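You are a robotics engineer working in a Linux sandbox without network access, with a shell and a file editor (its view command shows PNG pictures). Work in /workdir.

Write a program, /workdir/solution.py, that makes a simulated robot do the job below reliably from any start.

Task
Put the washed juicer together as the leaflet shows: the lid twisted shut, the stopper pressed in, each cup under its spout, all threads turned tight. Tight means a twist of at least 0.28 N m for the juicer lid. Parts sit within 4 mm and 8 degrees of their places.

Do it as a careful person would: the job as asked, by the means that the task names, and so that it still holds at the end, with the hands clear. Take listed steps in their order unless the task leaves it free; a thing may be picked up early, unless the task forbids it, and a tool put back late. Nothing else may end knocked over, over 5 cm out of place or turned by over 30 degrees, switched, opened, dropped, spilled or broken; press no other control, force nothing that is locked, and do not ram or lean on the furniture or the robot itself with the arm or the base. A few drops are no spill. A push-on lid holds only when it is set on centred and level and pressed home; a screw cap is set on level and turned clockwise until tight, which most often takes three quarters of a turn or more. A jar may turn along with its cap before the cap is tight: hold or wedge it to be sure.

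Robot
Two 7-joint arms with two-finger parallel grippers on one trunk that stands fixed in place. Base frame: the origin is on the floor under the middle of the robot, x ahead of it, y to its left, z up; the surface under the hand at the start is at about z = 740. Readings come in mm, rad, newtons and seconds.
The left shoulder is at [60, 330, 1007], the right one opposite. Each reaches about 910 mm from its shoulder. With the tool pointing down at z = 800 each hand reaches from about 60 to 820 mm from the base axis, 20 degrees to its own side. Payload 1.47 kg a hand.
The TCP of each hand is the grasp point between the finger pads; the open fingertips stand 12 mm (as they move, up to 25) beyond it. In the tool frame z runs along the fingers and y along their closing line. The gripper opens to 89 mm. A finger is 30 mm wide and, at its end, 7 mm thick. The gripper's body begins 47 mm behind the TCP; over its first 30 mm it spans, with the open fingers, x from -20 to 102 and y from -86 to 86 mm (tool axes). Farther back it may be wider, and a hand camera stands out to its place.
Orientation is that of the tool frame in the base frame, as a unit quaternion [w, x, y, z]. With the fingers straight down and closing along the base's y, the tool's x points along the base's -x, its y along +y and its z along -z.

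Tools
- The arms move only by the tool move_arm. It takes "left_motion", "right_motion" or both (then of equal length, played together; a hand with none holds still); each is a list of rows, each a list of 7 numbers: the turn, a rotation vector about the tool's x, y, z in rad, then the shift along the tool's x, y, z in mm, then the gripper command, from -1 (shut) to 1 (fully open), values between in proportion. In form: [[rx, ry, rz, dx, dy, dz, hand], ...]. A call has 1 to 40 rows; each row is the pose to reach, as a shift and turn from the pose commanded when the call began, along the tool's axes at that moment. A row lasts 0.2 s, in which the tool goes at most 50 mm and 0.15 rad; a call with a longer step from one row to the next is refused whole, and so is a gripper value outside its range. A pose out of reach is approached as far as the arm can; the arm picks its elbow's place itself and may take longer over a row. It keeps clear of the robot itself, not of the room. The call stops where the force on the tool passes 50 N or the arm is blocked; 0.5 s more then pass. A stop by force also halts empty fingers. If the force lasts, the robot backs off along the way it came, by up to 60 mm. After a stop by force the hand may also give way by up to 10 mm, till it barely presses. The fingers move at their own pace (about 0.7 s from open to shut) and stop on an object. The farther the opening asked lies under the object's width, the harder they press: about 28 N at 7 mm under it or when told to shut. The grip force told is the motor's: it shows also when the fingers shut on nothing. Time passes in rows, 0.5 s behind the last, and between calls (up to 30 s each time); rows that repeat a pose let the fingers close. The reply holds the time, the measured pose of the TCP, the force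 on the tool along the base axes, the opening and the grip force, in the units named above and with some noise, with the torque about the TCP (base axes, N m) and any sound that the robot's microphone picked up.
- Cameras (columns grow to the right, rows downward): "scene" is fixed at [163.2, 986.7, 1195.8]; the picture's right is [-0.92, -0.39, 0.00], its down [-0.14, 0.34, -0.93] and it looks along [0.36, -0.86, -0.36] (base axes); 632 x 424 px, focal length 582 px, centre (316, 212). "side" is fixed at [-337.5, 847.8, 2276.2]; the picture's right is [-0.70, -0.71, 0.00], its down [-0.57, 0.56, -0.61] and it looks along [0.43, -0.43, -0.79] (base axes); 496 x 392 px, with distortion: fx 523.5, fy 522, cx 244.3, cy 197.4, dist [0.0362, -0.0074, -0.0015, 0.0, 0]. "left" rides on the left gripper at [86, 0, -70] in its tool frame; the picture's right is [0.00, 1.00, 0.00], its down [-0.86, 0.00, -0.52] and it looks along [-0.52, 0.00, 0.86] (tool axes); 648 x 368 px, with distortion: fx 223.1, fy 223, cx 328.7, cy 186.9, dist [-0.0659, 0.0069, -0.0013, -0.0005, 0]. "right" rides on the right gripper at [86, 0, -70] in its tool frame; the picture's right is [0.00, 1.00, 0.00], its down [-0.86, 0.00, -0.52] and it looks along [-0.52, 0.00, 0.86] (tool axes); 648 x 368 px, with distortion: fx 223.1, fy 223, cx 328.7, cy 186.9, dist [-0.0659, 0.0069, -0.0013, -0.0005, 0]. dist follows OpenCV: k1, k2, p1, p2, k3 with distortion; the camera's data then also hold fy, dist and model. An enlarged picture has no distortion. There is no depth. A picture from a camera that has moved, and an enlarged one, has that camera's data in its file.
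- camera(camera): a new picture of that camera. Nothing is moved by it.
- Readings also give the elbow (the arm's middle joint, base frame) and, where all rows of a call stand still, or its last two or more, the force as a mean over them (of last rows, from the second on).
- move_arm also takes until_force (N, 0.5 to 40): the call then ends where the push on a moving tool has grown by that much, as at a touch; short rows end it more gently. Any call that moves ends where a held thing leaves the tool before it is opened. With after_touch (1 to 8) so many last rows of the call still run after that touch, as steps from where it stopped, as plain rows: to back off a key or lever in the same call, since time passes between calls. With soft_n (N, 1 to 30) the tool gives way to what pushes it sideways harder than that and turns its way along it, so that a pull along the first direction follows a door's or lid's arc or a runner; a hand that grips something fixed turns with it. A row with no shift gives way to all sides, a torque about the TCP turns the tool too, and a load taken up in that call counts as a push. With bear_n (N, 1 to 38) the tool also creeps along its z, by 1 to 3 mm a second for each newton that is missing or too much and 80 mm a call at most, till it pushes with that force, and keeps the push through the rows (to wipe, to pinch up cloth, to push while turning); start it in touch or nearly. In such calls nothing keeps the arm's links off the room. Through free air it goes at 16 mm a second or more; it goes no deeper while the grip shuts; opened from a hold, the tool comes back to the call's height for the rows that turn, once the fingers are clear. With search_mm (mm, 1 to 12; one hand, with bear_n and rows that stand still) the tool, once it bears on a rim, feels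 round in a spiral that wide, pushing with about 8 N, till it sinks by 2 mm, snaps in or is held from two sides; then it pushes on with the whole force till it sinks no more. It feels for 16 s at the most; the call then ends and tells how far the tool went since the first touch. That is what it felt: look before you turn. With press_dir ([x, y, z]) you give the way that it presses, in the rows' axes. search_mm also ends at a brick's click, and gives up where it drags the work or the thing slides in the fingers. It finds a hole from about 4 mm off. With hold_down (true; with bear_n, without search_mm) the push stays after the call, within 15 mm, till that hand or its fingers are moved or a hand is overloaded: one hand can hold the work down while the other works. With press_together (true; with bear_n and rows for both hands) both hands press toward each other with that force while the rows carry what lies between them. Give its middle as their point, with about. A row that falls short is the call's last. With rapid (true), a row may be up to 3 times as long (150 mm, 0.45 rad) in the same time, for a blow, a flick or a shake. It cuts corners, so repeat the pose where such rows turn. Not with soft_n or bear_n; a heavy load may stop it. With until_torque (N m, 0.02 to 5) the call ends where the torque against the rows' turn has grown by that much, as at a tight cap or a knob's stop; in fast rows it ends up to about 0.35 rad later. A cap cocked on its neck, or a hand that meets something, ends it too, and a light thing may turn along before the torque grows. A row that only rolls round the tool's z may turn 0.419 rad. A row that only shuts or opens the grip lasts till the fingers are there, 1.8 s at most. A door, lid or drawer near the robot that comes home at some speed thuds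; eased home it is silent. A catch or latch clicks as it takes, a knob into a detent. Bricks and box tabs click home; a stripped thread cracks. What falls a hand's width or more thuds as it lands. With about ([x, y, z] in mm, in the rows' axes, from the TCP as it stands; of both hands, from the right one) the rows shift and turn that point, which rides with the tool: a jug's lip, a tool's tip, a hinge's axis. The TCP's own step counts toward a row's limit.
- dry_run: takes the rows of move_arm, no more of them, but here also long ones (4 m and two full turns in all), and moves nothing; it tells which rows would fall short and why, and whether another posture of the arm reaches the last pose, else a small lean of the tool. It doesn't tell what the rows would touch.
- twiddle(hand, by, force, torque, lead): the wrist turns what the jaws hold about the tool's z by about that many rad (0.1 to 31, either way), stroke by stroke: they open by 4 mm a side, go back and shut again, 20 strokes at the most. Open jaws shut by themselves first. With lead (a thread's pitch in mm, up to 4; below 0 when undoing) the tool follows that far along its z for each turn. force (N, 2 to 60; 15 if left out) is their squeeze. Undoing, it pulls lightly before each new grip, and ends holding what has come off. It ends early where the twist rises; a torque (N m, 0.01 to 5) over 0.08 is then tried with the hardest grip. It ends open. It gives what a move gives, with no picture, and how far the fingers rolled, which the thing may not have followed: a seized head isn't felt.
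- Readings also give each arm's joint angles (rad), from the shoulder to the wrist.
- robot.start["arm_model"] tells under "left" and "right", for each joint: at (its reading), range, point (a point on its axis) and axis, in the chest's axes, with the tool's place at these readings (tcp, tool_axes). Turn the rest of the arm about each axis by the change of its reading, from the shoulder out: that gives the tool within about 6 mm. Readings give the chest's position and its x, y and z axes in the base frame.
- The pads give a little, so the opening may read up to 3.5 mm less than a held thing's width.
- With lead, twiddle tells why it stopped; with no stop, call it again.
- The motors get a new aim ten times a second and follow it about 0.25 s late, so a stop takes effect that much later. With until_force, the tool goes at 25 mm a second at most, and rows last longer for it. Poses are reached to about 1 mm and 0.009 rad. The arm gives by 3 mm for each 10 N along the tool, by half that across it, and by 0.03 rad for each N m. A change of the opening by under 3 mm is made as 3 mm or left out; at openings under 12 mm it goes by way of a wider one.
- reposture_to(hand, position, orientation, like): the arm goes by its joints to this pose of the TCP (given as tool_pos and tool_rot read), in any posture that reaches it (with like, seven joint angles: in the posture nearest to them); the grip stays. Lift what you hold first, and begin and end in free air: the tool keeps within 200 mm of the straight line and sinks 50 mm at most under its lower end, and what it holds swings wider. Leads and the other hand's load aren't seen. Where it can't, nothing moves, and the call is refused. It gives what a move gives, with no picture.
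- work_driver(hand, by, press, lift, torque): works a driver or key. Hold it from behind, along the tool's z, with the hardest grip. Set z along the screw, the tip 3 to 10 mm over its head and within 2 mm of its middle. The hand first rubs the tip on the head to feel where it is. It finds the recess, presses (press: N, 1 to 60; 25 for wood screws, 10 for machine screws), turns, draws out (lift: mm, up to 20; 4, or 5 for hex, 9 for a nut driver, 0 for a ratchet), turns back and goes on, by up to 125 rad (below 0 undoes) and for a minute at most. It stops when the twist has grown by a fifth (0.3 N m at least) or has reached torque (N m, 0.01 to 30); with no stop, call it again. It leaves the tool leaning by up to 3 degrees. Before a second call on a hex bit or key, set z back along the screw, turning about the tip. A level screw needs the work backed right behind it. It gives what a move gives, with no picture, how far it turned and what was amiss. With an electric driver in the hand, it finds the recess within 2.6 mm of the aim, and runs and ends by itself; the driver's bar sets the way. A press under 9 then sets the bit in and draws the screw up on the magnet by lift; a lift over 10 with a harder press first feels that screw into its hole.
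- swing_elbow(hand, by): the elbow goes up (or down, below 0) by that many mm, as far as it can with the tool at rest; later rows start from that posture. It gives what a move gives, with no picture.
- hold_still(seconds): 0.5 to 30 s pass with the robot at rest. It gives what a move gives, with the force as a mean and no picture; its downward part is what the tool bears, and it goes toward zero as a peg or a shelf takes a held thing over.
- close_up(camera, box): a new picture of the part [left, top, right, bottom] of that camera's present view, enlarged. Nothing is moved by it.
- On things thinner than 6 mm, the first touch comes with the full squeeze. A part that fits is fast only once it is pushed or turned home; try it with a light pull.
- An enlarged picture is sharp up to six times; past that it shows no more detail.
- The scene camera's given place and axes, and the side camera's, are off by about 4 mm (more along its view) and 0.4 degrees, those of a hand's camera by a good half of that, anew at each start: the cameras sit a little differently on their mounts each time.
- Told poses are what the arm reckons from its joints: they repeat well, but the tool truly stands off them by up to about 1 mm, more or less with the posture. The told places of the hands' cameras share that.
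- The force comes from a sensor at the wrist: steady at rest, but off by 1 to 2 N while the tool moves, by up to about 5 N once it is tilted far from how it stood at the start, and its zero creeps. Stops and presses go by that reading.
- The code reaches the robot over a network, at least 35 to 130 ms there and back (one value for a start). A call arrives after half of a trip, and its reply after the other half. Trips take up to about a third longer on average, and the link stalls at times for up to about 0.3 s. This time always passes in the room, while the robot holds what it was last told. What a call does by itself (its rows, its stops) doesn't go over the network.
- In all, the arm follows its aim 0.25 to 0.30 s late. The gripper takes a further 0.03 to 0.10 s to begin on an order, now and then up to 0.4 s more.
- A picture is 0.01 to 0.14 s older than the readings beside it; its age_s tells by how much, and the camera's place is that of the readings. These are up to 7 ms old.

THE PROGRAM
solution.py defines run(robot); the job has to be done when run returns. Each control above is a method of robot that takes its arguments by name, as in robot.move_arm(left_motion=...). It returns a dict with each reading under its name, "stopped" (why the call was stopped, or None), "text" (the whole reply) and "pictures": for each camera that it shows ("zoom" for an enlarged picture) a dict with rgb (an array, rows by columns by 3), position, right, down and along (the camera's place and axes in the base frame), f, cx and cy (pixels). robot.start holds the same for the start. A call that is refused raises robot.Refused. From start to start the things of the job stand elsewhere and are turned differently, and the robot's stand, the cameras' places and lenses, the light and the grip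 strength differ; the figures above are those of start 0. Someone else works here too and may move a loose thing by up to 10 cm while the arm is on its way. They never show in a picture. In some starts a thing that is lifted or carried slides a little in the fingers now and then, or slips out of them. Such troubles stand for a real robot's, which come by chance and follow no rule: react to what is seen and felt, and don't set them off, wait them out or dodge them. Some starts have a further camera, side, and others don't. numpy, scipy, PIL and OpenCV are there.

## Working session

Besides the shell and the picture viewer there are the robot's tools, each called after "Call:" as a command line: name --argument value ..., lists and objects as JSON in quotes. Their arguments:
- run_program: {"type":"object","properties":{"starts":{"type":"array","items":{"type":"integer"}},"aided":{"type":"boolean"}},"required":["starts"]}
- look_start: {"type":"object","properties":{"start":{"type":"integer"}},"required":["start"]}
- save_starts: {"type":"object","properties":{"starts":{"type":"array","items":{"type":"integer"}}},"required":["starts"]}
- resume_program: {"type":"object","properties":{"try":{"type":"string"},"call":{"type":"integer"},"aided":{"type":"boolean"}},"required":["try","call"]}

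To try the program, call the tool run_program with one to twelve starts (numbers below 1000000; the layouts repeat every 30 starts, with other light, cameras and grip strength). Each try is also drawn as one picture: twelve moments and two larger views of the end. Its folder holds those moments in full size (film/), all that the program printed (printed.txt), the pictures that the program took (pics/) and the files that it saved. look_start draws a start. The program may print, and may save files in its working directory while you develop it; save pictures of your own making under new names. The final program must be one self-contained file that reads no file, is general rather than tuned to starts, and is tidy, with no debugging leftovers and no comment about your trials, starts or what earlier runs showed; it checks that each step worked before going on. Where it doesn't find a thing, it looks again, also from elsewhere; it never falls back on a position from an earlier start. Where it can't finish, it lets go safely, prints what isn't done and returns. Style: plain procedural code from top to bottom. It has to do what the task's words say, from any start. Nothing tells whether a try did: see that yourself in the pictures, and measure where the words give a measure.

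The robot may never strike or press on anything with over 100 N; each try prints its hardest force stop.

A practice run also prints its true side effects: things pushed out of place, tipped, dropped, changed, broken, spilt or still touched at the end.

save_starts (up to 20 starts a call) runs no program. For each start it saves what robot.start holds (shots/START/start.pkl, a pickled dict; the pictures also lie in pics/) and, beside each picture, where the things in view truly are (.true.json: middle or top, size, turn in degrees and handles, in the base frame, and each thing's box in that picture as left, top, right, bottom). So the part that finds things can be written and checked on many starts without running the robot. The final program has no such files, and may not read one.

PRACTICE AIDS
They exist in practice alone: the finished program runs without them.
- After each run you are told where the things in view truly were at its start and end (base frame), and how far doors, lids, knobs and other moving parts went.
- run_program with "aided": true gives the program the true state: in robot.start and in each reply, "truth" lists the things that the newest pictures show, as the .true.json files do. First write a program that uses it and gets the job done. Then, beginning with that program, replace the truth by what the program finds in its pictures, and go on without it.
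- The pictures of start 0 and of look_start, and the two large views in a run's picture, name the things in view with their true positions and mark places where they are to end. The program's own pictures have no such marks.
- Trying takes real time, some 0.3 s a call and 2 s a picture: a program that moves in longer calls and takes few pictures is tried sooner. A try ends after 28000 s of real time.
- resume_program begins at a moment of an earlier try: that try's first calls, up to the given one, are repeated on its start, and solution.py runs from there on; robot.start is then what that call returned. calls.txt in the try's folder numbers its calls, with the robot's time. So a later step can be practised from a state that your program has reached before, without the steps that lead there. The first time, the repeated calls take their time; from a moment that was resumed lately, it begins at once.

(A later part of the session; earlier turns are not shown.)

```bash
cd /workdir; ls; cat build.sh; wc -l src/*.py; cat src/a_base.py src/b_parts.py src/c_plan.py
```

```text
__pycache__
build.sh
core.py
dev.py
e1.py
ed.py
ev.sh
fstat.py
kin.py
lib.py
lst.py
lst2.py
lst3.py
m.png
m2.png
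m_left.png
m_right.png
mont.py
mounts.pkl
pics
pt.sh
runs
shots
show.py
solution.py
src
start0
stub.py
t1.py
t2.py
t3.py
t4.py
t5.py
t6.py
t7.py
t8.py
t9.py
tools.py
tplan.py
truthlib.py
tune.pkl
tune.py
vt.py
cd /workdir; cat src/*.py > core.py
  111 src/a_base.py
  178 src/b_parts.py
  170 src/c_plan.py
  148 src/d_move.py
  249 src/e_see.py
  152 src/f_find.py
  268 src/g_job.py
 1276 total
"""Put a slow juicer together in the order of its leaflet.

Lengths are in mm and angles in degrees unless a name says otherwise. A pose is
a 4 x 4 matrix. A part's frame lies in the middle of its foot with z up; the
motor's x points away from its switch and its y towards the pulp side.
"""
import functools
import itertools

import cv2
import numpy as np
from scipy.spatial.transform import Rotation

HANDS = ("left", "right")
OTHER = {"left": "right", "right": "left"}
SIDE = {"left": 1, "right": -1}
UP = np.array([0.0, 0.0, 1.0])
FULL_OPENING = 89.0
TABLE = 740.0
TRAY_FLOOR = 4.0
TIGHT = 0.36
LONGEST_STRETCH = 640.0
CAMERA_PLACE = np.array([86.0, 0.0, -70.0])
CAMERA_AXES = np.array([[0.0, 1.0, 0.0], [-0.855, 0.0, -0.518], [-0.518, 0.0, 0.855]]).T
# Colours next to the worktop's: log red/green, log blue/green and log brightness, then the spread of each.
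COLOURS = {"black": (-0.27, 0.36, -1.15, 0.12, 0.14, 0.65), "grey": (-0.26, 0.33, -0.28, 0.12, 0.14, 0.5),
           "white": (-0.26, 0.33, 0.4, 0.12, 0.14, 0.5), "orange": (0.44, -0.65, -0.95, 0.16, 0.33, 0.8),
           "amber": (0.11, -0.35, -0.55, 0.13, 0.3, 0.55), "brown": (0.12, 0.06, -1.35, 0.14, 0.16, 0.7),
           "red": (0.8, 0.29, -1.0, 0.3, 0.17, 0.65), "pitch": (-0.27, 0.35, -2.6, 0.14, 0.16, 0.6)}
GOOD_MARK = 0.33
FAIR_MARK = 0.23
RANDOM = np.random.default_rng(0)
REST_JOINTS = [0.0, -0.4, 0.0, 2.1, 0.0, 1.4, 0.0]

# What is known at the moment: filled by run() and kept up to date by every step.
world = {}


class Setback(Exception):
    """A step did not work out; the message says how."""


# ---------------------------------------------------------------- geometry

def unit(vector):
    return vector / np.linalg.norm(vector, axis=-1, keepdims=True)


def wrap(angle):
    return (angle + 180.0) % 360.0 - 180.0


def rotation(vector):
    return Rotation.from_rotvec(vector, degrees=True).as_matrix()


def frame(place=(0, 0, 0), axes=np.eye(3)):
    pose = np.eye(4)
    pose[:3, :3], pose[:3, 3] = axes, place
    return pose


def upright(place=(0, 0, 0), yaw=0.0):
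    cos, sin = np.cos(np.radians(yaw)), np.sin(np.radians(yaw))
    return frame(place, [[cos, -sin, 0], [sin, cos, 0], [0, 0, 1]])


def shifted(pose, shift):
    return frame(pose[:3, 3] + shift, pose[:3, :3])


def at_height(pose, z):
    return shifted(pose, UP * (z - pose[2, 3]))


def nudged(pose, change):
    """The pose shifted along and turned about its own axes; several changes give several poses."""
    step = np.zeros((*change.shape[:-1], 4, 4))
    step[..., :3, :3], step[..., :3, 3], step[..., 3, 3] = rotation(change[..., 3:]), change[..., :3], 1
    return pose @ step


def carried(pose, points):
    return np.asarray(points) @ pose[:3, :3].T + pose[:3, 3]


def inverse(pose):
    return np.linalg.inv(pose)


def bearing(vector):
    return np.degrees(np.arctan2(vector[1], vector[0]))


def yaw_of(pose):
    return bearing(pose[:3, 0])


def lean_of(pose):
    return np.degrees(np.arccos(min(1.0, abs(pose[2, 2]))))


def apart(first, second):
    return np.linalg.norm(first[:3, 3] - second[:3, 3])


def pointing(heading, tilt):
    """Tool axes: fingers down but tilted towards the heading, where the camera is."""
    return rotation(UP * heading) @ rotation([0, -tilt, 0]) @ np.diag([1.0, -1.0, -1.0])


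# ---------------------------------------------------------------- the parts

def path(corners, facing=0, spacing=2.5):
    """Edge points along a chain of corners, as rows of place, tangent and the side they are seen from.

    With facing 1 an anticlockwise chain counts only where its outside faces the camera, with -1 only elsewhere.
    """
    rows = []
    for start, end in itertools.pairwise(np.array(corners, float)):
        count, along = max(1, round(np.linalg.norm(end - start) / spacing)), unit(end - start)
        rows += [(*(start + (end - start) * (k + 0.5) / count), *along, *(facing * np.cross(along, UP)))
                 for k in range(count)]
    return np.array(rows)


def outline(corners, z, facing=0, spacing=2.5):
    return path([(*corner, z) for corner in (*corners, corners[0])], facing, spacing)


def arc(radius, angles, x=0.0, y=0.0):
    return np.c_[x + radius * np.cos(np.radians(angles)), y + radius * np.sin(np.radians(angles))]


def ring(radius, z, facing=0, x=0.0, y=0.0):
    count = int(np.clip(radius * 2, 32, 90))
    return outline(arc(radius / np.cos(np.pi / count), np.arange(count) * 360 / count, x, y), z, facing, 100)


def oblong(half_x, half_y, x=0.0, y=0.0):
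    return np.array([(1, 1), (-1, 1), (-1, -1), (1, -1)]) * (half_x, half_y) + (x, y)


def tube(inner, outer, bottom, top, x=0.0, y=0.0):
    return (x, y, inner, outer, bottom, top)


def spots(radius, z, count=8, x=0.0, y=0.0):
    return np.c_[arc(radius, np.arange(count) * 360 / count, x, y), np.full(count, z)]


QUARTER = np.linspace(0, 90, 6)
PLATE = np.vstack([arc(32, QUARTER, 34, 113), arc(32, QUARTER + 90, -34, 113),
                   arc(50, QUARTER + 180, -16, -95), arc(50, QUARTER + 270, 16, -95)])
THREAD = np.arange(0, 361, 6)
CUP = dict(body=[tube(27, 29, 0, 100)], rings=[(26.5, 100, 0), (29, 99.5, -1), (29, 0.5, 1)], flanks=[(29, 4, 96)],
           entry=14, push=3, grip=dict(width=58, low=62, gap=14))

# body: tubes that fill the part; opaque: those that hide things, if not all do.
# rings (radius, z, facing), flanks (radius, bottom, top) and lines: the edges that pictures show.
# cradle: how much of it the tray's holder hides. paint: a colour and places where it shows.
# seat: the part's place on the motor; entry: where it starts to go in.
PARTS = {
    "motor": dict(
        body=[tube(0, 61, 10, 105), tube(0, 57, 105, 125), tube(0, 49, 125, 131), tube(0, 5, 131, 170),
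              tube(0, 64, 0, 9, y=80), tube(0, 64, 0, 9, y=-80)],
        rings=[(50, 130, -1), (50, 125, 1), (58, 124.5, 0)], symmetry=360,
        lines=[outline(PLATE, 9.5, -1, 5), outline(PLATE, 0, 1, 5), outline(arc(5.3, np.arange(6) * 60), 170, 0, 1.3),
               ring(32.5, 13, 0, y=105), ring(32.5, 13, 0, y=-105)],
        paint=[("red", spots(57, 122)), ("black", spots(35, 131)), ("orange", spots(2, 129, x=-55))],
        alike=(0, 180)),
    "black cup": dict(CUP, seat=(0, 105, 10), paint=[("pitch", np.r_[spots(10, 100), spots(20, 100)])]),
    "white cup": dict(CUP, seat=(0, -105, 10), paint=[("grey", np.r_[spots(20, 100), spots(27.7, 100)])]),
    "bowl": dict(
        body=[tube(55, 58, 0, 66), tube(0, 17, 10, 24, y=72), tube(0, 17, 10, 24, y=-72),
              tube(0, 15, 10, 36, y=99), tube(0, 12, 10, 36, y=-98)],
        opaque=[tube(10, 57, 0, 7), *(tube(0, 16, 10, 23, y=y) for y in (70, 80, 90, 99)),
                *(tube(0, 11, 10, 23, y=-y) for y in (65, 75, 85, 95, 104)),
                tube(8, 11, 10, 35, y=-98), *(tube(0, 5.5, 10, 35, x, 99) for x in (-11, -4, 4, 11))],
        rings=[(58.4, 8, 0), (58.3, 66, 0), (55, 66.3, 0), (9, 12, 0)],
        lines=[ring(11.5, 36, -1, y=-98), ring(7.5, 36, 0, y=-98), outline(oblong(16.7, 6.3, y=99), 36, -1, 2),
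               outline(oblong(14.7, 4.5, y=99), 36, 0, 2),
               *(path([(side * half, y - side * 14, 24), (side * half, y + side * 14, 24)], -1, 2)
                 for half, y in ((16, 76), (11, -76)) for side in (1, -1))],
        paint=[("black", np.r_[spots(8, 24, 4, y=82), spots(6, 24, 4, y=-80)])],
        seat=(0, 0, 125), entry=170, push=8, twist=4, symmetry=360, alike=(0, 180),
        grip=dict(wall=56.5, width=4, low=42, gap=16, tilts=(0,), headings=(-30, -15, 0, 15, 30))),
    "seal": dict(
        body=[tube(7.5, 16, 0, 9)], rings=[(7.5, 9, 0), (16, 9, 0)], paint=[("orange", spots(12, 9))],
        seat=(0, 0, 137), entry=170, push=25, grip=dict(width=32, low=1, gap=12)),
    "stopper": dict(
        body=[tube(0, 7, 0, 9), tube(0, 11, 9, 26)], opaque=[tube(0, 7, 0, 9), tube(0, 11, 10, 24)],
        rings=[(11, 24.5, -1), (10.8, 10, 1), (6.8, 1.5, 1)], flanks=[(11, 11, 23)],
        paint=[("orange", np.r_[spots(3, 26, 4), spots(8, 26)])],
        seat=(0, -98, 152), entry=161, push=28, held_down=True, grip=dict(width=22, low=12, gap=12)),
    "gate": dict(
        body=[tube(0, 6, 0, 36, x=x) for x in (-7, 0, 7)], opaque=[tube(0, 6, 22, 34, x=x) for x in (-7, 0, 7)],
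        lines=[outline(oblong(12.6, 5.6), 35.3, -1, 1.3), outline(oblong(12.6, 5.6), 22.7, 1, 1.3),
               outline(oblong(12.8, 2.8), 0.3, 1, 1.3),
               *(path([(x, y, 1), (x, y, 21)], 0, 2) for x, y in oblong(12.8, 2.8))], cradle=13,
        paint=[("orange", [(*corner, 36) for corner in (*oblong(10, 3), *oblong(3, 3))])],
        seat=(0, 99, 149), entry=161, push=8, symmetry=180, held_down=True,
        grip=dict(width=12, across=26, low=22, gap=12, headings=(0, 90, 180, 270))),
    "cage": dict(
        body=[tube(50, 54, 55, 65), tube(41, 54, 0, 4)],
        rings=[(54.4, 64.7, 0), (50, 63.7, 0), (54.4, 3.8, 0), (40.4, 3.8, 0)],
        lines=[path([(x, y, 10), (x, y, 50)], 0, 4) for x, y in (*oblong(51, 3.5), *oblong(3.5, 51))],
        paint=[("white", np.r_[spots(52, 65), spots(47, 4)]),
               ("orange", [(51 * side, 5.5 * side, z) for side in (1, -1) for z in (15, 25, 35, 45)])], alike=(0, 90),
        seat=(0, 0, 137), entry=191, push=6, symmetry=180,
        grip=dict(wall=52, width=5, low=55.5, gap=14,
                  headings=(30, 45, 60, 120, 135, 150, 210, 225, 240, 300, 315, 330))),
    "strainer": dict(
        body=[tube(46, 48, 48, 76), tube(40, 44, 30, 48), tube(35, 39, 15, 30), tube(31, 34, 0, 15)],
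        rings=[(46, 76, 0), (48.5, 76, -1), (46, 47, -1), (48.5, 46, 1), (29.5, 7.5, 0)],
        paint=[("amber", np.r_[spots(47, 76, 12), spots(45.5, 66, 12)])],
        seat=(0, 0, 137), entry=202, push=6, grip=dict(wall=46.5, width=4, low=66.5, gap=14)),
    "auger": dict(
        body=[tube(0, 24, 8, 62), tube(0, 19, 0, 66), tube(0, 10, 66, 81)], opaque=[tube(0, 19, 0, 66), tube(0, 10, 66, 80)],
        rings=[(10, 80.3, 0), (19, 66, 0)],
        lines=[path(np.c_[arc(25, -90 - THREAD), 62 - THREAD * 17 / 360]), path([(0, -19, 64), (0, -25, 63)], 0, 0.6)],
        paint=[("brown", spots(16, 66, 12))],
        seat=(0, 0, 146), entry=170, push=8, twist=33, symmetry=360, grip=dict(width=20, low=67.5, gap=14)),
    "lid": dict(
        body=[tube(0, 61.5, 0, 53), tube(18.5, 22, 53, 108)], opaque=[tube(24, 59, 49, 52), tube(58, 61, 2, 50)],
        rings=[(62.5, 51.7, 0), (19, 108, 0), (22.5, 108, 0), (62.6, 10.5, 1), (62, 1.5, 1), (22.5, 52, 1)],
        flanks=[(22.3, 58, 104)],
        paint=[("grey", np.r_[spots(36, 53), spots(52, 53)])],
        seat=(0, 0, 181), entry=191, push=5, thread=5, grip=dict(width=44, low=58, gap=14)),
    "hopper": dict(
        body=[tube(18.5, 26.5, 0, 21), tube(28, 37, 21, 31), tube(38, 48, 31, 42)],
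        opaque=[tube(20, 26, 0, 17), tube(28, 34, 17, 25), tube(35, 41, 25, 32), tube(42, 47, 32, 39)],
        rings=[(49.8, 41.3, 0), (24, 19.5, 0), (19.3, 18, 0)], paint=[("black", np.r_[spots(30, 24), spots(43, 37)])],
        seat=(0, 0, 273), entry=289, push=8, grip=dict(funnel=(48, 41), width=4, gap=16, tilts=(45,))),
    "pusher": dict(
        body=[tube(0, 17, 0, 56), tube(0, 22, 56, 60), tube(0, 13, 60, 92)],
        opaque=[tube(0, 17, 0, 56), tube(0, 22, 57, 59), tube(0, 13, 60, 88)],
        rings=[(22, 59.5, -1), (22, 57, 1), (13.4, 89, 0), (17, 0.3, 1)], flanks=[(13, 63, 86), (17.2, 3, 54)],
        paint=[("red", np.r_[spots(7, 92, 4), spots(18, 60)])],
        seat=(0, 0, 238), entry=295, push=6, grip=dict(width=26, low=65, gap=12)),
}
ORDER = list(PARTS)[1:]
UNDER_LID = ("seal", "cage", "strainer", "auger")


def height_of(name):
    return max(piece[5] for piece in PARTS[name]["body"])


def radius_of(name):
    return max(np.hypot(piece[0], piece[1]) + piece[3] for piece in PARTS[name]["body"])


@functools.cache
def edges_of(name):
    return np.vstack([ring(*each) for each in PARTS[name].get("rings", [])] + PARTS[name].get("lines", []))


@functools.cache
def hull_of(name):
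    """Points on the outside of a part."""
    return np.vstack([spots(outer, z, 24, x, y) for x, y, _, outer, *ends in PARTS[name]["body"] for z in ends])


def seat_of(name):
    """Where a part belongs; the spouts' parts go with the bowl, which has some play on the motor."""
    base = world["poses"]["motor"]
    if PARTS[name].get("held_down") and "bowl" in world["fitted"]:
        base = pose_of("bowl") @ inverse(frame(PARTS["bowl"]["seat"]))
    return base @ frame(PARTS[name]["seat"])


def pose_of(name):
    """Where a part is; fitted parts ride on the motor."""
    if name in world["fitted"]:
        return world["poses"]["motor"] @ world["fitted"][name]
    return world["poses"][name]


def columns(without=()):
    """The things around as rows of x, y, inner radius, outer radius and top."""
    rows = [(*point[:2], 0, 60, np.inf) for point in world["pressing"].values()]
    for name in set(world["poses"]) - set(without):
        for x, y, inner, outer, _, top in PARTS[name]["body"]:
            place = carried(pose_of(name), (x, y, top))
            rows.append((place[0], place[1], inner, outer, place[2]))
    return np.array(rows).reshape(-1, 5)


# ---------------------------------------------------------------- reach, room and grips

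def shoulder(hand):
    return np.array([60.0, 330.0 * SIDE[hand], 1007.0])


def azimuth(hand, place):
    return bearing(place[:2] - shoulder(hand)[:2])


def fingertip(opening):
    """How far the fingertips stand beyond the TCP."""
    return np.sqrt(55.0 ** 2 - (opening / 2 - 9) ** 2) - 30.0


def gripper_points(opening):
    """Points on the outside of the gripper and the wrist, in the tool frame."""
    tip, half, knuckle = fingertip(opening), opening / 2, 56 + 0.36 * opening
    slices = [(tip, half, half + 7), (tip - 9, half, half + 8), (tip - 18, half, half + 14),
              (tip - 30, half, half + 14), (tip - 45, half, half + 24), (-45, half, knuckle), (-65, half, knuckle)]
    points = [(x, side * y, z) for z, near, far in slices for y in np.linspace(near, far, 4)
              for x in (-15, 0, 15) for side in (-1, 1)]
    for xs, y, zs in (((-25, 0, 30), 52, (-47, -80)), ((-58,), 40, (-80, -120)), ((60, 85, 110), 25, (-60, -95)),
                      ((-60, 0, 60), 55, (-160, -250))):
        points += list(itertools.product(xs, np.linspace(-y, y, 5), zs))
    return np.array(points)


def room(points, things):
    """The least gap between these points and the things."""
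    away = np.hypot(points[:, :1] - things[:, 0], points[:, 1:2] - things[:, 1])
    beside = np.maximum(np.where(things[:, 2] > 0, things[:, 2] - away, -np.inf), away - things[:, 3])
    return np.maximum(beside, points[:, 2:] - things[:, 4]).min(initial=np.inf)


def arm_shape(hand, pose):
    """The distance from shoulder to wrist and the forearm's direction, with the elbow up."""
    along = pose[:3, 2]
    flange = pose[:3, 3] - 247 * along - shoulder(hand)
    forearm = unit(flange)
    for _ in range(3):
        wrist = flange - 76 * unit(forearm - along * (forearm @ along))
        stretch = np.linalg.norm(wrist)
        cosine = (stretch ** 2 + 351.0 ** 2 - 298.0 ** 2) / (2 * 351.0 * stretch)
        dip = np.arccos(np.clip(cosine, -1, 1)) + 0.22
        forearm = unit(wrist) * np.cos(dip) - unit(UP - wrist * wrist[2] / stretch ** 2) * np.sin(dip)
    return stretch, forearm


def strain(hand, pose):
    """How awkward a tool pose is for the arm; infinite if it is out of reach."""
    stretch, forearm = arm_shape(hand, pose)
    bend = np.degrees(np.arccos(forearm @ pose[:3, 2]))
    bent_back = pose[:3, 2] @ unit(UP - forearm * forearm[2])
    roll = abs(wrap(yaw_of(pose) - azimuth(hand, pose[:3, 3])))
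    if not 230 < stretch < LONGEST_STRETCH or not 15 < bend < 130 or roll > 135 or bent_back > 0.15:
        return np.inf
    return ((max(0, stretch - 605) / 30) ** 2 + (max(0, 320 - stretch) / 60) ** 2
            + (max(0, 35 - bend) / 12) ** 2 + (roll / 90) ** 4 + (roll / 120) ** 2)


def within_reach(hand, pose):
    """The pose, drawn towards the shoulder at the same height if it is too far out."""
    for _ in range(3):
        excess = max(0.0, arm_shape(hand, pose)[0] - LONGEST_STRETCH)
        pose = shifted(pose, unit((shoulder(hand) - pose[:3, 3]) * (1, 1, 0)) * excess)
    return pose


def grasp_in_part(name, tilt, side):
    """The tool's pose in the part's frame for a grip with heading 0."""
    grip = PARTS[name]["grip"]
    axes = pointing(0, tilt)
    tip = fingertip(grip["width"])
    cos, sin = np.cos(np.radians(tilt)), np.sin(np.radians(tilt))
    if "funnel" in grip:
        radius, z = grip["funnel"]
        axes = axes @ rotation(UP * 90 * side)
        return frame(np.array([-radius, 0, z]) + axes[:, 2] * (20 - tip), axes)
    if "wall" in grip:
        low = grip["low"] - 14 * sin
        corner = (-15 * cos + (height_of(name) - low) * sin / cos / 2, side * grip["wall"], low)
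    else:
        corner = (-max(15 * cos - 25 * sin, 4), 0, grip["low"])
    return frame(corner - axes @ (-15, 0, tip), axes)


def grip_depth(name):
    """How far a part can slide before it leaves the fingers."""
    return height_of(name) - PARTS[name]["grip"].get("low", height_of(name) - 20)


def passing_height(name, place):
    """The height at which a part's foot passes over all that stands around a place."""
    things = columns(without=[name])
    near = np.hypot(*(things[:, :2] - place[:2]).T) < things[:, 3] + radius_of(name) + 25
    return things[near, 4].max(initial=world["table"] + 25) + 12


def rim_point(name):
    """Where the free hand holds the bowl down while this part goes into its spout."""
    return carried(pose_of("bowl"), (0, -56.5 * np.sign(PARTS[name]["seat"][1]), height_of("bowl")))


def end_cost(hand, name, pose, grasp, opening, things, wanted):
    """The cost of holding a part at this pose and straight above it."""
    tool_pose = pose @ grasp
    cost = strain(hand, tool_pose)
    if cost < np.inf:
        cost += strain(hand, at_height(pose, passing_height(name, pose[:3, 3])) @ grasp)
    if cost < np.inf:
        gap = room(carried(tool_pose, gripper_points(opening)), things)
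        cost += np.inf if gap < wanted - 8 else (max(0, wanted - gap) / 3) ** 2
    return cost


def plan_grip(name, hands=HANDS):
    """The best hand, its grasp in the part's frame, the part's width there and its turn on the seat."""
    part, grip = PARTS[name], PARTS[name]["grip"]
    source, seat = world["poses"][name], seat_of(name)
    if "symmetry" not in part:
        source = upright(source[:3, 3], 0)
    things = at_seat = columns(without=[name])
    if part.get("held_down"):
        at_seat = np.vstack([things, [*rim_point(name)[:2], 0, 70, np.inf]])
    if "wall" in grip:
        at_seat = things[:0]
    if apart(source, seat) < 20:
        things = at_seat
    headings = grip.get("headings", range(0, 360, 15))
    turns = range(0, 360, part.get("symmetry", 15))
    sides = (1, -1) if "wall" in grip or "funnel" in grip else (1,)
    best = (np.inf, None)
    for hand, tilt, side in itertools.product(hands, grip.get("tilts", range(0, 51, 5)), sides):
        base = tilt / 6.0 + (tilt / 20.0) ** 2 + 2 * (SIDE[hand] * (source[1, 3] - seat[1, 3]) < 0)
        if SIDE[hand] * part["seat"][1] < 0 or base > best[0]:
            continue
        level = grasp_in_part(name, tilt, side)
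        setting = {}
        for heading in headings:
            crosswise = "across" in grip and heading % 180 == 90
            width = grip["across"] if crosswise else grip["width"]
            grasp = upright(yaw=heading) @ level
            taking = base + 3 * crosswise + end_cost(hand, name, source, grasp, width + grip["gap"], things, 12)
            for turn in turns if taking < best[0] else ():
                key = (heading + turn) % 360
                if key not in setting:
                    setting[key] = end_cost(hand, name, seat, upright(yaw=key) @ level, width + 8, at_seat, 8)
                if taking + setting[key] < best[0]:
                    in_part = inverse(world["poses"][name]) @ source @ grasp
                    best = (taking + setting[key], dict(hand=hand, grasp=in_part, width=width, cost=taking + setting[key],
                                                        turn=turn + yaw_of(world["poses"][name]) - yaw_of(source)))
    return best[1]


def view_pose(hand, target, axes, distance):
    """A reachable tool pose near these axes from which the hand's camera looks at the target."""
    outward = upright(yaw=azimuth(hand, target))[:3, 1]
    things, points = columns(), gripper_points(FULL_OPENING)
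    options = []
    for extra in range(-30, 61, 5):
        tilted = rotation(-outward * extra) @ axes
        for away in range(int(distance), 500, 20):
            pose = frame(target - tilted @ (CAMERA_PLACE + CAMERA_AXES[:, 2] * away), tilted)
            if room(carried(pose, points), things) > 25:
                break
        options.append((strain(hand, pose) + abs(extra) / 8 + (away - distance) / 60, extra, pose))
    return within_reach(hand, min(options, key=lambda option: option[:2])[2])
```

```bash
cd /workdir; cat src/d_move.py src/e_see.py
```

```text
# ---------------------------------------------------------------- moving

def call(control, **arguments):
    try:
        reply = getattr(world["robot"], control)(**arguments)
    except world["robot"].Refused as refusal:
        raise Setback(f"{control} was refused: {refusal}") from refusal
    if "left_tool_pos" in reply:
        world["reading"] = reply
    return reply


def tool(hand):
    w, x, y, z = world["reading"][hand + "_tool_rot"]
    return frame(world["reading"][hand + "_tool_pos"], Rotation.from_quat([x, y, z, w]).as_matrix())


def opening(hand):
    return world["reading"][hand + "_opening"]


def play(hand, poses, **options):
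    """Send the tool through these poses in one call."""
    back = inverse(tool(hand))
    command = 2 * world["asked"][hand] / FULL_OPENING - 1
    rows = [[*Rotation.from_matrix((back @ pose)[:3, :3]).as_rotvec(), *(back @ pose)[:3, 3], command] for pose in poses]
    reply = call("move_arm", **{hand + "_motion": np.array(rows).tolist()}, **options)
    name = world["holding"][hand]
    if name and ("left the tool" in reply["text"] or opening(hand) < world["asked"][hand] + 1):
        world["holding"][hand] = None
        del world["poses"][name]
        raise Setback("it slipped out of the fingers")
    return reply


def between(hand, start, goal, step):
    """Poses on the straight way; the tool rolls the way round that keeps its camera outward."""
    rolls = [azimuth(hand, pose[:3, 3]) + wrap(yaw_of(pose) - azimuth(hand, pose[:3, 3])) for pose in (start, goal)]
    first, last = (rotation(-UP * roll) @ pose[:3, :3] for roll, pose in zip(rolls, (start, goal)))
    lean = Rotation.from_matrix(last @ first.T).as_rotvec(degrees=True)
    count = int(max(apart(start, goal) / step, (abs(rolls[1] - rolls[0]) + np.linalg.norm(lean)) / 7.5)) + 1
    return [frame(start[:3, 3] + (goal[:3, 3] - start[:3, 3]) * part,
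                  rotation(UP * (rolls[0] + (rolls[1] - rolls[0]) * part)) @ rotation(lean * part) @ first)
            for part in np.arange(1, count + 1) / count]


def raise_elbow(hand):
    """Bring the elbow back up if it has sagged to one side."""
    pose = tool(hand)
    across = unit(np.cross(UP, pose[:3, 3] - 247 * pose[:3, 2] - shoulder(hand))) * SIDE[hand]
    outward = across @ (world["reading"][hand + "_elbow"] - shoulder(hand))
    if not -110 < outward < 55:
        call("swing_elbow", hand=hand, by=300)


def follow(hand, poses):
    for first in range(0, len(poses), 40):
        reply = play(hand, poses[first:first + 40])
        if reply["stopped"] or apart(tool(hand), poses[first:first + 40][-1]) > 15:
            raise Setback(f"the {hand} arm did not get where it was sent")


def move(hand, goal, step=38.0, exact=False):
    """Go straight to a pose through free air."""
    follow(hand, between(hand, tool(hand), goal, step))
    for _ in range(2):
        if exact and apart(tool(hand), goal) > 0.3:
            play(hand, between(hand, tool(hand), goal, step))


def slide_way(hand):
    """The direction in the tool frame in which a held part would slide: down along the pads and out of them."""
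    return unit(unit(tool(hand)[2, :3] * (-1, 0, -1)) + UP)


def hand_points(hand):
    """Points on the gripper and on what it holds, with room for that to slide, in the tool frame."""
    name, points = world["holding"][hand], gripper_points(opening(hand))
    if not name:
        return points
    hull = carried(world["load"], hull_of(name))
    return np.vstack([points, hull, hull + slide_way(hand) * min(grip_depth(name) - 6, 25)])


def travel(hand, goal):
    """Go to a pose over all that stands on the way, keeping the elbow up."""
    start, points, things = tool(hand), hand_points(hand), columns(without=[world["holding"][hand]])
    way = [start] + between(hand, start, goal, 30)
    solid = things[np.isfinite(things[:, 4])] * (1, 1, 0, 1, 1)
    height = min(start[2, 3], goal[2, 3])
    for pose in way:
        while room(carried(at_height(pose, height), points), solid) < 12:
            height += 5
    corners = [start, at_height(start, max(height, start[2, 3])), at_height(goal, max(height, goal[2, 3])), goal]
    for first, last in zip(corners, corners[1:]):
        if not np.allclose(first, last, atol=0.01):
            poses = [within_reach(hand, pose) for pose in between(hand, first, last, 38.0)]
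            for done in range(0, len(poses), 5):
                if len(poses) > 3:
                    raise_elbow(hand)
                follow(hand, poses[done:done + 5])


def set_grip(hand, width):
    world["asked"][hand] = width
    play(hand, [tool(hand)])
    return opening(hand)


def rest(hand):
    """Draw the empty hand back out of the other one's way, into its usual posture."""
    goal = frame((260, 375 * SIDE[hand], 1130), pointing(0, 0))
    facing_back = abs(wrap(yaw_of(tool(hand)) - azimuth(hand, tool(hand)[:3, 3]))) > 140
    if apart(tool(hand), goal) > 20 and not facing_back:
        travel(hand, goal)
    if np.abs(np.subtract(world["reading"][hand + "_joint angles"], REST_JOINTS)).max() > 0.9:
        x, y, z, w = Rotation.from_matrix(goal[:3, :3]).as_quat()
        call("reposture_to", hand=hand, position=goal[:3, 3].tolist(), orientation=[w, x, y, z], like=REST_JOINTS)


def load_on(hand):
    """The force and the torque on the tool, read while it stands still."""
    reply = call("hold_still", seconds=0.5)
    return np.array(reply[hand + "_mean force"]), np.array(reply[hand + "_ft_torque"])


def feel_way(hand, shift, step, force):
    """Shift the tool in short steps until something pushes back; tells whether something did."""
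    goal = shifted(tool(hand), shift)
    poses = between(hand, tool(hand), goal, step)
    return any(play(hand, poses[first:first + 40], until_force=force)["stopped"] for first in range(0, len(poses), 40))


def bear(hand, poses, force, **options):
    """Go through these poses while pushing straight down."""
    return play(hand, poses, bear_n=force, press_dir=(-tool(hand)[2, :3]).tolist(), **options)


def unload(hand, free):
    """Give way until the force on the tool is what it was in free air."""
    for _ in range(5):
        force = load_on(hand)[0] - free
        if np.linalg.norm(force) < 2.0:
            return
        along = tool(hand)[:3, 2]
        play(hand, [shifted(tool(hand), 0.17 * (force + along * (force @ along)))])


# ---------------------------------------------------------------- seeing
# A model is a dict of part names and their poses in one frame.

def make_view(hand, picture, distance):
    """A picture with all that is needed to hold models against it."""
    image = cv2.GaussianBlur(np.sqrt(picture["rgb"].astype(np.float32) + 6), (0, 0), max(1.0, 0.3 * picture["f"] / distance))
    red, green, blue = 2 * np.log(image).transpose(2, 0, 1)
    return dict(hand=hand, camera=tool(hand) @ world["mount"][hand], image=image, fields={},
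                colours=np.dstack([red - green, blue - green, (red + green + blue) / 3]),
                noise=np.median(np.linalg.norm(image[2:] - image[:-2], axis=2)) + 0.03,
                focal=picture["f"], centre=np.array([picture["cx"], picture["cy"]]),
                grippers=[(tool(each), opening(each)) for each in HANDS])


def look(hand, points):
    """An enlarged picture of these points from the hand's camera."""
    local = carried(inverse(tool(hand) @ world["mount"][hand]), points)
    rays = local[:, :2] / np.maximum(local[:, 2:], 20)
    rays *= 1 - 0.06 * np.minimum((rays ** 2).sum(axis=1, keepdims=True), 2.2)
    lens = world["lens"][hand]
    pixels = rays * lens["f"] + (lens["cx"], lens["cy"])
    size = np.array(lens["rgb"].shape[1::-1])
    low = np.clip(pixels.min(axis=0) - 4, 0, size - 30)
    high = np.clip(pixels.max(axis=0) + 4, low + 30, size)
    reply = call("close_up", camera=hand, box=[int(value) for value in (*low, *high)])
    return make_view(hand, reply["pictures"]["zoom"], local[:, 2].mean())


def worktop_colour(views):
    """The colour of the worktop, the warmest large surface; it stands in for a white balance."""
    colours = np.vstack([view["colours"][::4, ::4].reshape(-1, 3) for view in views])
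    by_warmth = colours[np.argsort(colours[:, 0] - colours[:, 1])]
    return np.median(by_warmth[int(0.65 * len(colours)):int(0.88 * len(colours))], axis=0)


def project(view, points, poses=np.eye(4), tangents=None):
    """The pixels of a model's points at one or many poses; with tangents also the directions across them."""
    into = (inverse(view["camera"]) @ poses).astype(np.float32)
    axes = np.swapaxes(into[..., :3, :3], -1, -2)
    local = np.asarray(points, np.float32) @ axes + into[..., None, :3, 3]
    rays = local[..., :2] / np.maximum(local[..., 2:], 1)
    pixels = rays * np.float32(view["focal"]) + view["centre"].astype(np.float32)
    if tangents is None:
        return pixels
    along = tangents.astype(np.float32) @ axes
    along = unit(along[..., :2] - rays * along[..., 2:] + 1e-6)
    return pixels, along[..., ::-1] * np.float32((1, -1))


def sample(image, pixels):
    """The image's values at these pixels; zero outside it."""
    flat = pixels.reshape(-1, 2).astype(np.float32)
    grid = np.resize(flat, (len(flat) // 1000 + 1, 1000, 2))
    values = cv2.remap(image, grid, None, cv2.INTER_LINEAR).reshape(-1, image.shape[2])
    return values[:len(flat)].reshape(*pixels.shape[:-1], image.shape[2])


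def in_picture(view, pixels):
    return ((pixels > 5) & (pixels < np.array(view["image"].shape[1::-1]) - 6)).all(axis=-1)


def unhidden(view, points, things):
    """Which points the camera sees past the grippers and past these things, a model in the base frame."""
    eye = view["camera"][:3, 3]
    shown = in_picture(view, project(view, points))
    steps = np.minimum(np.arange(1.5, 260, 2.0), np.linalg.norm(eye - points[shown], axis=1, keepdims=True))
    rays = points[shown, None] + unit(eye - points[shown])[:, None] * steps[..., None]
    blocked = np.zeros(rays.shape[:2], bool)
    for pose, width in view["grippers"]:
        x, y, z = (carried(inverse(pose), rays) - (0, 0, fingertip(width))).transpose(2, 0, 1)
        blocked |= (abs(x) < 17) & (abs(y) > width / 2 - 1) & (abs(y) < width / 2 + 10 - z / 4) & (z < 1) & (z > -50)
        blocked |= (abs(x) < 24) & (abs(y) < 60 + 0.36 * width) & (z < -47) & (z > -300)
    for name, pose in things.items():
        local = carried(inverse(pose), rays)
        for x, y, inner, outer, bottom, top in PARTS[name].get("opaque", PARTS[name]["body"]):
            level = (local[..., 2] > bottom) & (local[..., 2] < top - 0.3)
            away = np.hypot(local[level, 0] - x, local[level, 1] - y)
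            blocked[level] |= (away >= inner) & (away < outer - 0.3)
    shown[shown] = ~blocked.any(axis=1)
    return shown


def flank_edges(eye, radius, bottom, top):
    """The two lines along which an upright cylinder stands out as seen from the eye."""
    spread = np.degrees(np.arccos(radius / max(np.hypot(*eye[:2]), radius)))
    corners = arc(radius, bearing(eye) + np.array([spread, -spread])) if spread > 45 else []
    return [path([(*corner, bottom), (*corner, top)], 0, 3) for corner in corners]


def features(view, model, pose, others, ball=(0, 0, 0, np.inf)):
    """What shows of a model within a ball, in its own frame: edge points, and painted spots with their colours."""
    things = {**others, **{name: pose @ place for name, place in model.items()}}
    edges, paints = [], []
    for name, place in model.items():
        eye = carried(inverse(pose @ place), view["camera"][:3, 3])
        own = np.vstack([edges_of(name), *(edge for each in PARTS[name].get("flanks", []) for edge in flank_edges(eye, *each))])
        own = own[np.sum(own[:, 6:] * (eye - own[:, :3]), axis=1) >= 0]
        own = own[carried(pose @ place, own[:, :3])[:, 2] > world["table"] + PARTS[name].get("cradle", -np.inf)]
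        edges.append(np.c_[carried(place, own[:, :3]), own[:, 3:6] @ place[:3, :3].T])
        paints += [(*point, *COLOURS[colour]) for colour, points in PARTS[name]["paint"] for point in carried(place, points)]
    near = [rows[np.linalg.norm(rows[:, :3] - ball[:3], axis=1) < ball[3]] for rows in (np.vstack(edges), np.array(paints))]
    return [rows[unhidden(view, carried(pose, rows[:, :3]), things)] for rows in near]


def edge_field(view, blur):
    """The direction of the picture's edges at twice its angle, as vectors that are short where there is none."""
    blur = max(0.6, round(blur * 2) / 2)
    if blur not in view["fields"]:
        dy, dx = np.gradient(view["image"], axis=(0, 1))
        xx, yy, xy = (cv2.GaussianBlur((a * b).sum(axis=2), (0, 0), blur) for a, b in ((dx, dx), (dy, dy), (dx, dy)))
        field = np.dstack([xx - yy, 2 * xy]) / (xx + yy + 2 * view["noise"] ** 2 + (xx + yy).mean() * 0.3)[..., None]
        view["fields"][blur] = field.astype(np.float32)
    return view["fields"][blur]


def likeness(view, edges, paints, poses, grain):
    """How well the edges and the colours of a view agree with a model at each pose: two values from 0 to 1."""
    shape, colour = np.zeros(len(poses)), np.full(len(poses), 0.7)
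    if len(edges):
        distance = np.linalg.norm(carried(poses[len(poses) // 2], edges[:, :3].mean(axis=0)) - view["camera"][:3, 3])
        pixels, across = project(view, edges[:, :3], poses, edges[:, 3:6])
        found = sample(edge_field(view, 0.5 * grain * view["focal"] / distance), pixels)
        x, y = across[..., 0], across[..., 1]
        shape = (found[..., 0] * (x * x - y * y) + found[..., 1] * 2 * x * y).mean(axis=1)
    if len(paints) > 2:
        off = sample(view["colours"], project(view, paints[:, :3], poses)) - world["worktop"][view["hand"]] - paints[:, 3:6]
        colour = np.exp(-0.5 * ((off / paints[:, 6:]) ** 2).sum(axis=2)).mean(axis=1)
    return shape, colour


def match_edges(view, edges, pose, reach):
    """For each edge point, the nearest strong edge of the picture within reach across it."""
    pixels, across = project(view, edges[:, :3], pose, edges[:, 3:6])
    scale = view["focal"] / carried(inverse(view["camera"]) @ pose, edges[:, :3])[:, 2]
    widths = np.maximum(reach * scale, 1.6)[:, None]
    steps = np.arange(-np.ceil(widths.max()) - 1.5, np.ceil(widths.max()) + 1.6, 0.5)
    line = pixels[:, None] + across[:, None] * steps[:, None]
    profile = sum(sample(view["image"], line + across[:, None, ::-1] * (aside, -aside)) for aside in (-2, 0, 2)) / 3
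    slope = np.linalg.norm(profile[:, 4:] - profile[:, :-4], axis=2) / view["noise"]
    before, here, after, steps = slope[:, :-2], slope[:, 1:-1], slope[:, 2:], steps[3:-3]
    peaks = (here > before) & (here >= after) & (here > 1.8) & (np.abs(steps) <= widths)
    best = (peaks * np.sqrt(here) * np.exp(-(steps / widths) ** 2)).argmax(axis=1)
    before, here, after, found = (values[np.arange(len(edges)), best] for values in (before, here, after, peaks))
    offset = steps[best] + 0.25 * (before - after) / np.minimum(before - 2 * here + after, -1e-6) * found
    weight = found * np.minimum(1, np.sqrt(here / 8)) / scale
    return pixels + across * offset[:, None], across * weight[:, None]


def refine(views, shown, pose, spread, change, reaches, mount_spread=np.zeros(6)):
    """Draw a model's edges onto those of the pictures; with a spread for it the camera's mount gives way too.

    The pose may be off by about spread along and about its own axes. Returns its change and the mount's.
    """
    spreads = np.r_[spread, mount_spread]
    values = np.r_[change, np.zeros(6)] / np.maximum(spreads, 1e-9)

    def seen_with(trial):
        return [dict(view, camera=nudged(view["camera"], (trial * spreads)[6:])) for view in views]

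    def misses(trial, matches):
        moved = nudged(pose, (trial * spreads)[:6])
        return np.concatenate([np.sum((project(view, edges[:, :3], moved) - aim) * across, axis=1)
                               for view, edges, (aim, across) in zip(seen_with(trial), shown, matches)])

    for reach in reaches:
        matches = [match_edges(view, edges, nudged(pose, (values * spreads)[:6]), reach)
                   for view, edges in zip(seen_with(values), shown)]
        miss = misses(values, matches)
        slopes = np.array([(misses(values + 0.02 * axis, matches) - miss) / 0.02 if size else 0 * miss
                           for axis, size in zip(np.eye(12), spreads)])
        step = np.zeros(12)
        for _ in range(4):
            weighted = slopes / (1 + ((miss + step @ slopes) / (0.3 * reach)) ** 2)
            step = -np.linalg.solve(weighted @ slopes.T + np.eye(12), weighted @ miss + values)
        values = values + step
    return (values * spreads)[:6], (values * spreads)[6:]


def fit(views, model, pose, spread, others, tries=3000, ball=(0, 0, 0, np.inf)):
    """The pose within about the spread at which a model suits the views best, and how well it does."""
    spread = np.array(spread, float)
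    shown = [features(view, model, pose, others, ball) for view in views]
    changes, width = np.zeros((1, 6)), 1.0
    for grain, kept in ((max(1.5, spread[:3].max() / 4), 40), (1.5, 10), (0.8, 1)):
        parents = np.resize(changes, (tries, 6))
        changes = np.vstack([changes, parents + RANDOM.normal(size=(tries, 6)) * spread * width])
        poses = nudged(pose, changes)
        scores = np.mean([np.dot((1, 0.3), likeness(view, edges[::len(edges) // 150 + 1], paints, poses, grain))
                          for view, (edges, paints) in zip(views, shown)], axis=0)
        scores -= 0.004 * ((changes / np.maximum(spread, 1e-9)) ** 2).sum(axis=1)
        changes, width, tries = changes[np.argsort(-scores)[:kept]], width / 3.5, tries * 2 // 3
    shown = [features(view, model, nudged(pose, changes[0]), others, ball) for view in views]
    if min(len(edges) for edges, _ in shown) < 12:
        return pose, 0.0
    change, _ = refine(views, [edges for edges, _ in shown], pose, spread, changes[0], (1.5, 1.2, 0.9, 0.9))
    pose = nudged(pose, change)
    marks = [likeness(view, edges, paints, pose[None], 0.8) for view, (edges, paints) in zip(views, shown)]
    return pose, min(shape[0] * (0.35 + 0.65 * np.sqrt(colour[0])) for shape, colour in marks)


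def fit_standing(views, name, pose, reach, tries=3000):
    """Fit an upright part that may be off by about the reach, and may face the wrong way if its sides look alike."""
    spread = (reach, reach, 1.0, 0, 0, (1 + reach / 2) * ("symmetry" in PARTS[name]))
    found = [fit(views, alone(name), pose @ upright(yaw=yaw), spread, scene(without=[name]), tries)
             for yaw in PARTS[name].get("alike", [0])]
    return max(found, key=lambda each: each[1])


def alone(name):
    return {name: np.eye(4)}


def stack():
    """The motor with all that is fitted on it and is not hidden by the lid."""
    hidden = UNDER_LID if "lid" in world["fitted"] else ()
    return {"motor": np.eye(4), **{name: place for name, place in world["fitted"].items() if name not in hidden}}


def scene(without=()):
    return {name: pose_of(name) for name in world["poses"] if name not in without}


def hunt(views, name):
    """Search whole views for a part that stands somewhere on the worktop; its likeliest poses with their marks."""
    part = PARTS[name]
    rounds = np.vstack([ring(*each) for each in part.get("rings", []) if each[2] <= 0] or [np.zeros((0, 9))])
    paints = np.array([(*point, *COLOURS[colour]) for colour, points in part["paint"] for point in points])
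    floor = world["table"] + (0 if name == "motor" else TRAY_FLOOR)
    places = np.stack(np.meshgrid(np.arange(200, 900, 3.0), np.arange(-700, 700, 3.0), floor), -1).reshape(-1, 3)
    peaks = []
    for view in views:
        within = places[in_picture(view, project(view, places + UP * height_of(name)))]
        poses = nudged(np.eye(4), np.c_[within, 0 * within])
        scores = np.dot((1, 0.4), likeness(view, rounds[::len(rounds) // 50 + 1], paints, poses, 3.0))
        for _ in range(5 if len(within) else 0):
            best = scores.argmax()
            peaks.append((scores[best], poses[best], view))
            scores[np.linalg.norm(within - within[best], axis=1) < 14] = -1
    found = []
    for _, pose, view in sorted(peaks, key=lambda peak: -peak[0])[:7]:
        if "symmetry" in part:
            changes = RANDOM.normal(size=(3000, 6)) * (2, 2, 0, 0, 0, 0)
            changes[:, 5] = (np.arange(3000) / 3000 - 0.5) * part["symmetry"]
            edges, poses = edges_of(name), nudged(pose, changes)
            pose = poses[np.dot((1, 0.3), likeness(view, edges[::len(edges) // 150 + 1], paints, poses, 2.0)).argmax()]
        found.append(fit_standing([view], name, pose, 2, 200))
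    return sorted(found, key=lambda each: -each[1])
```

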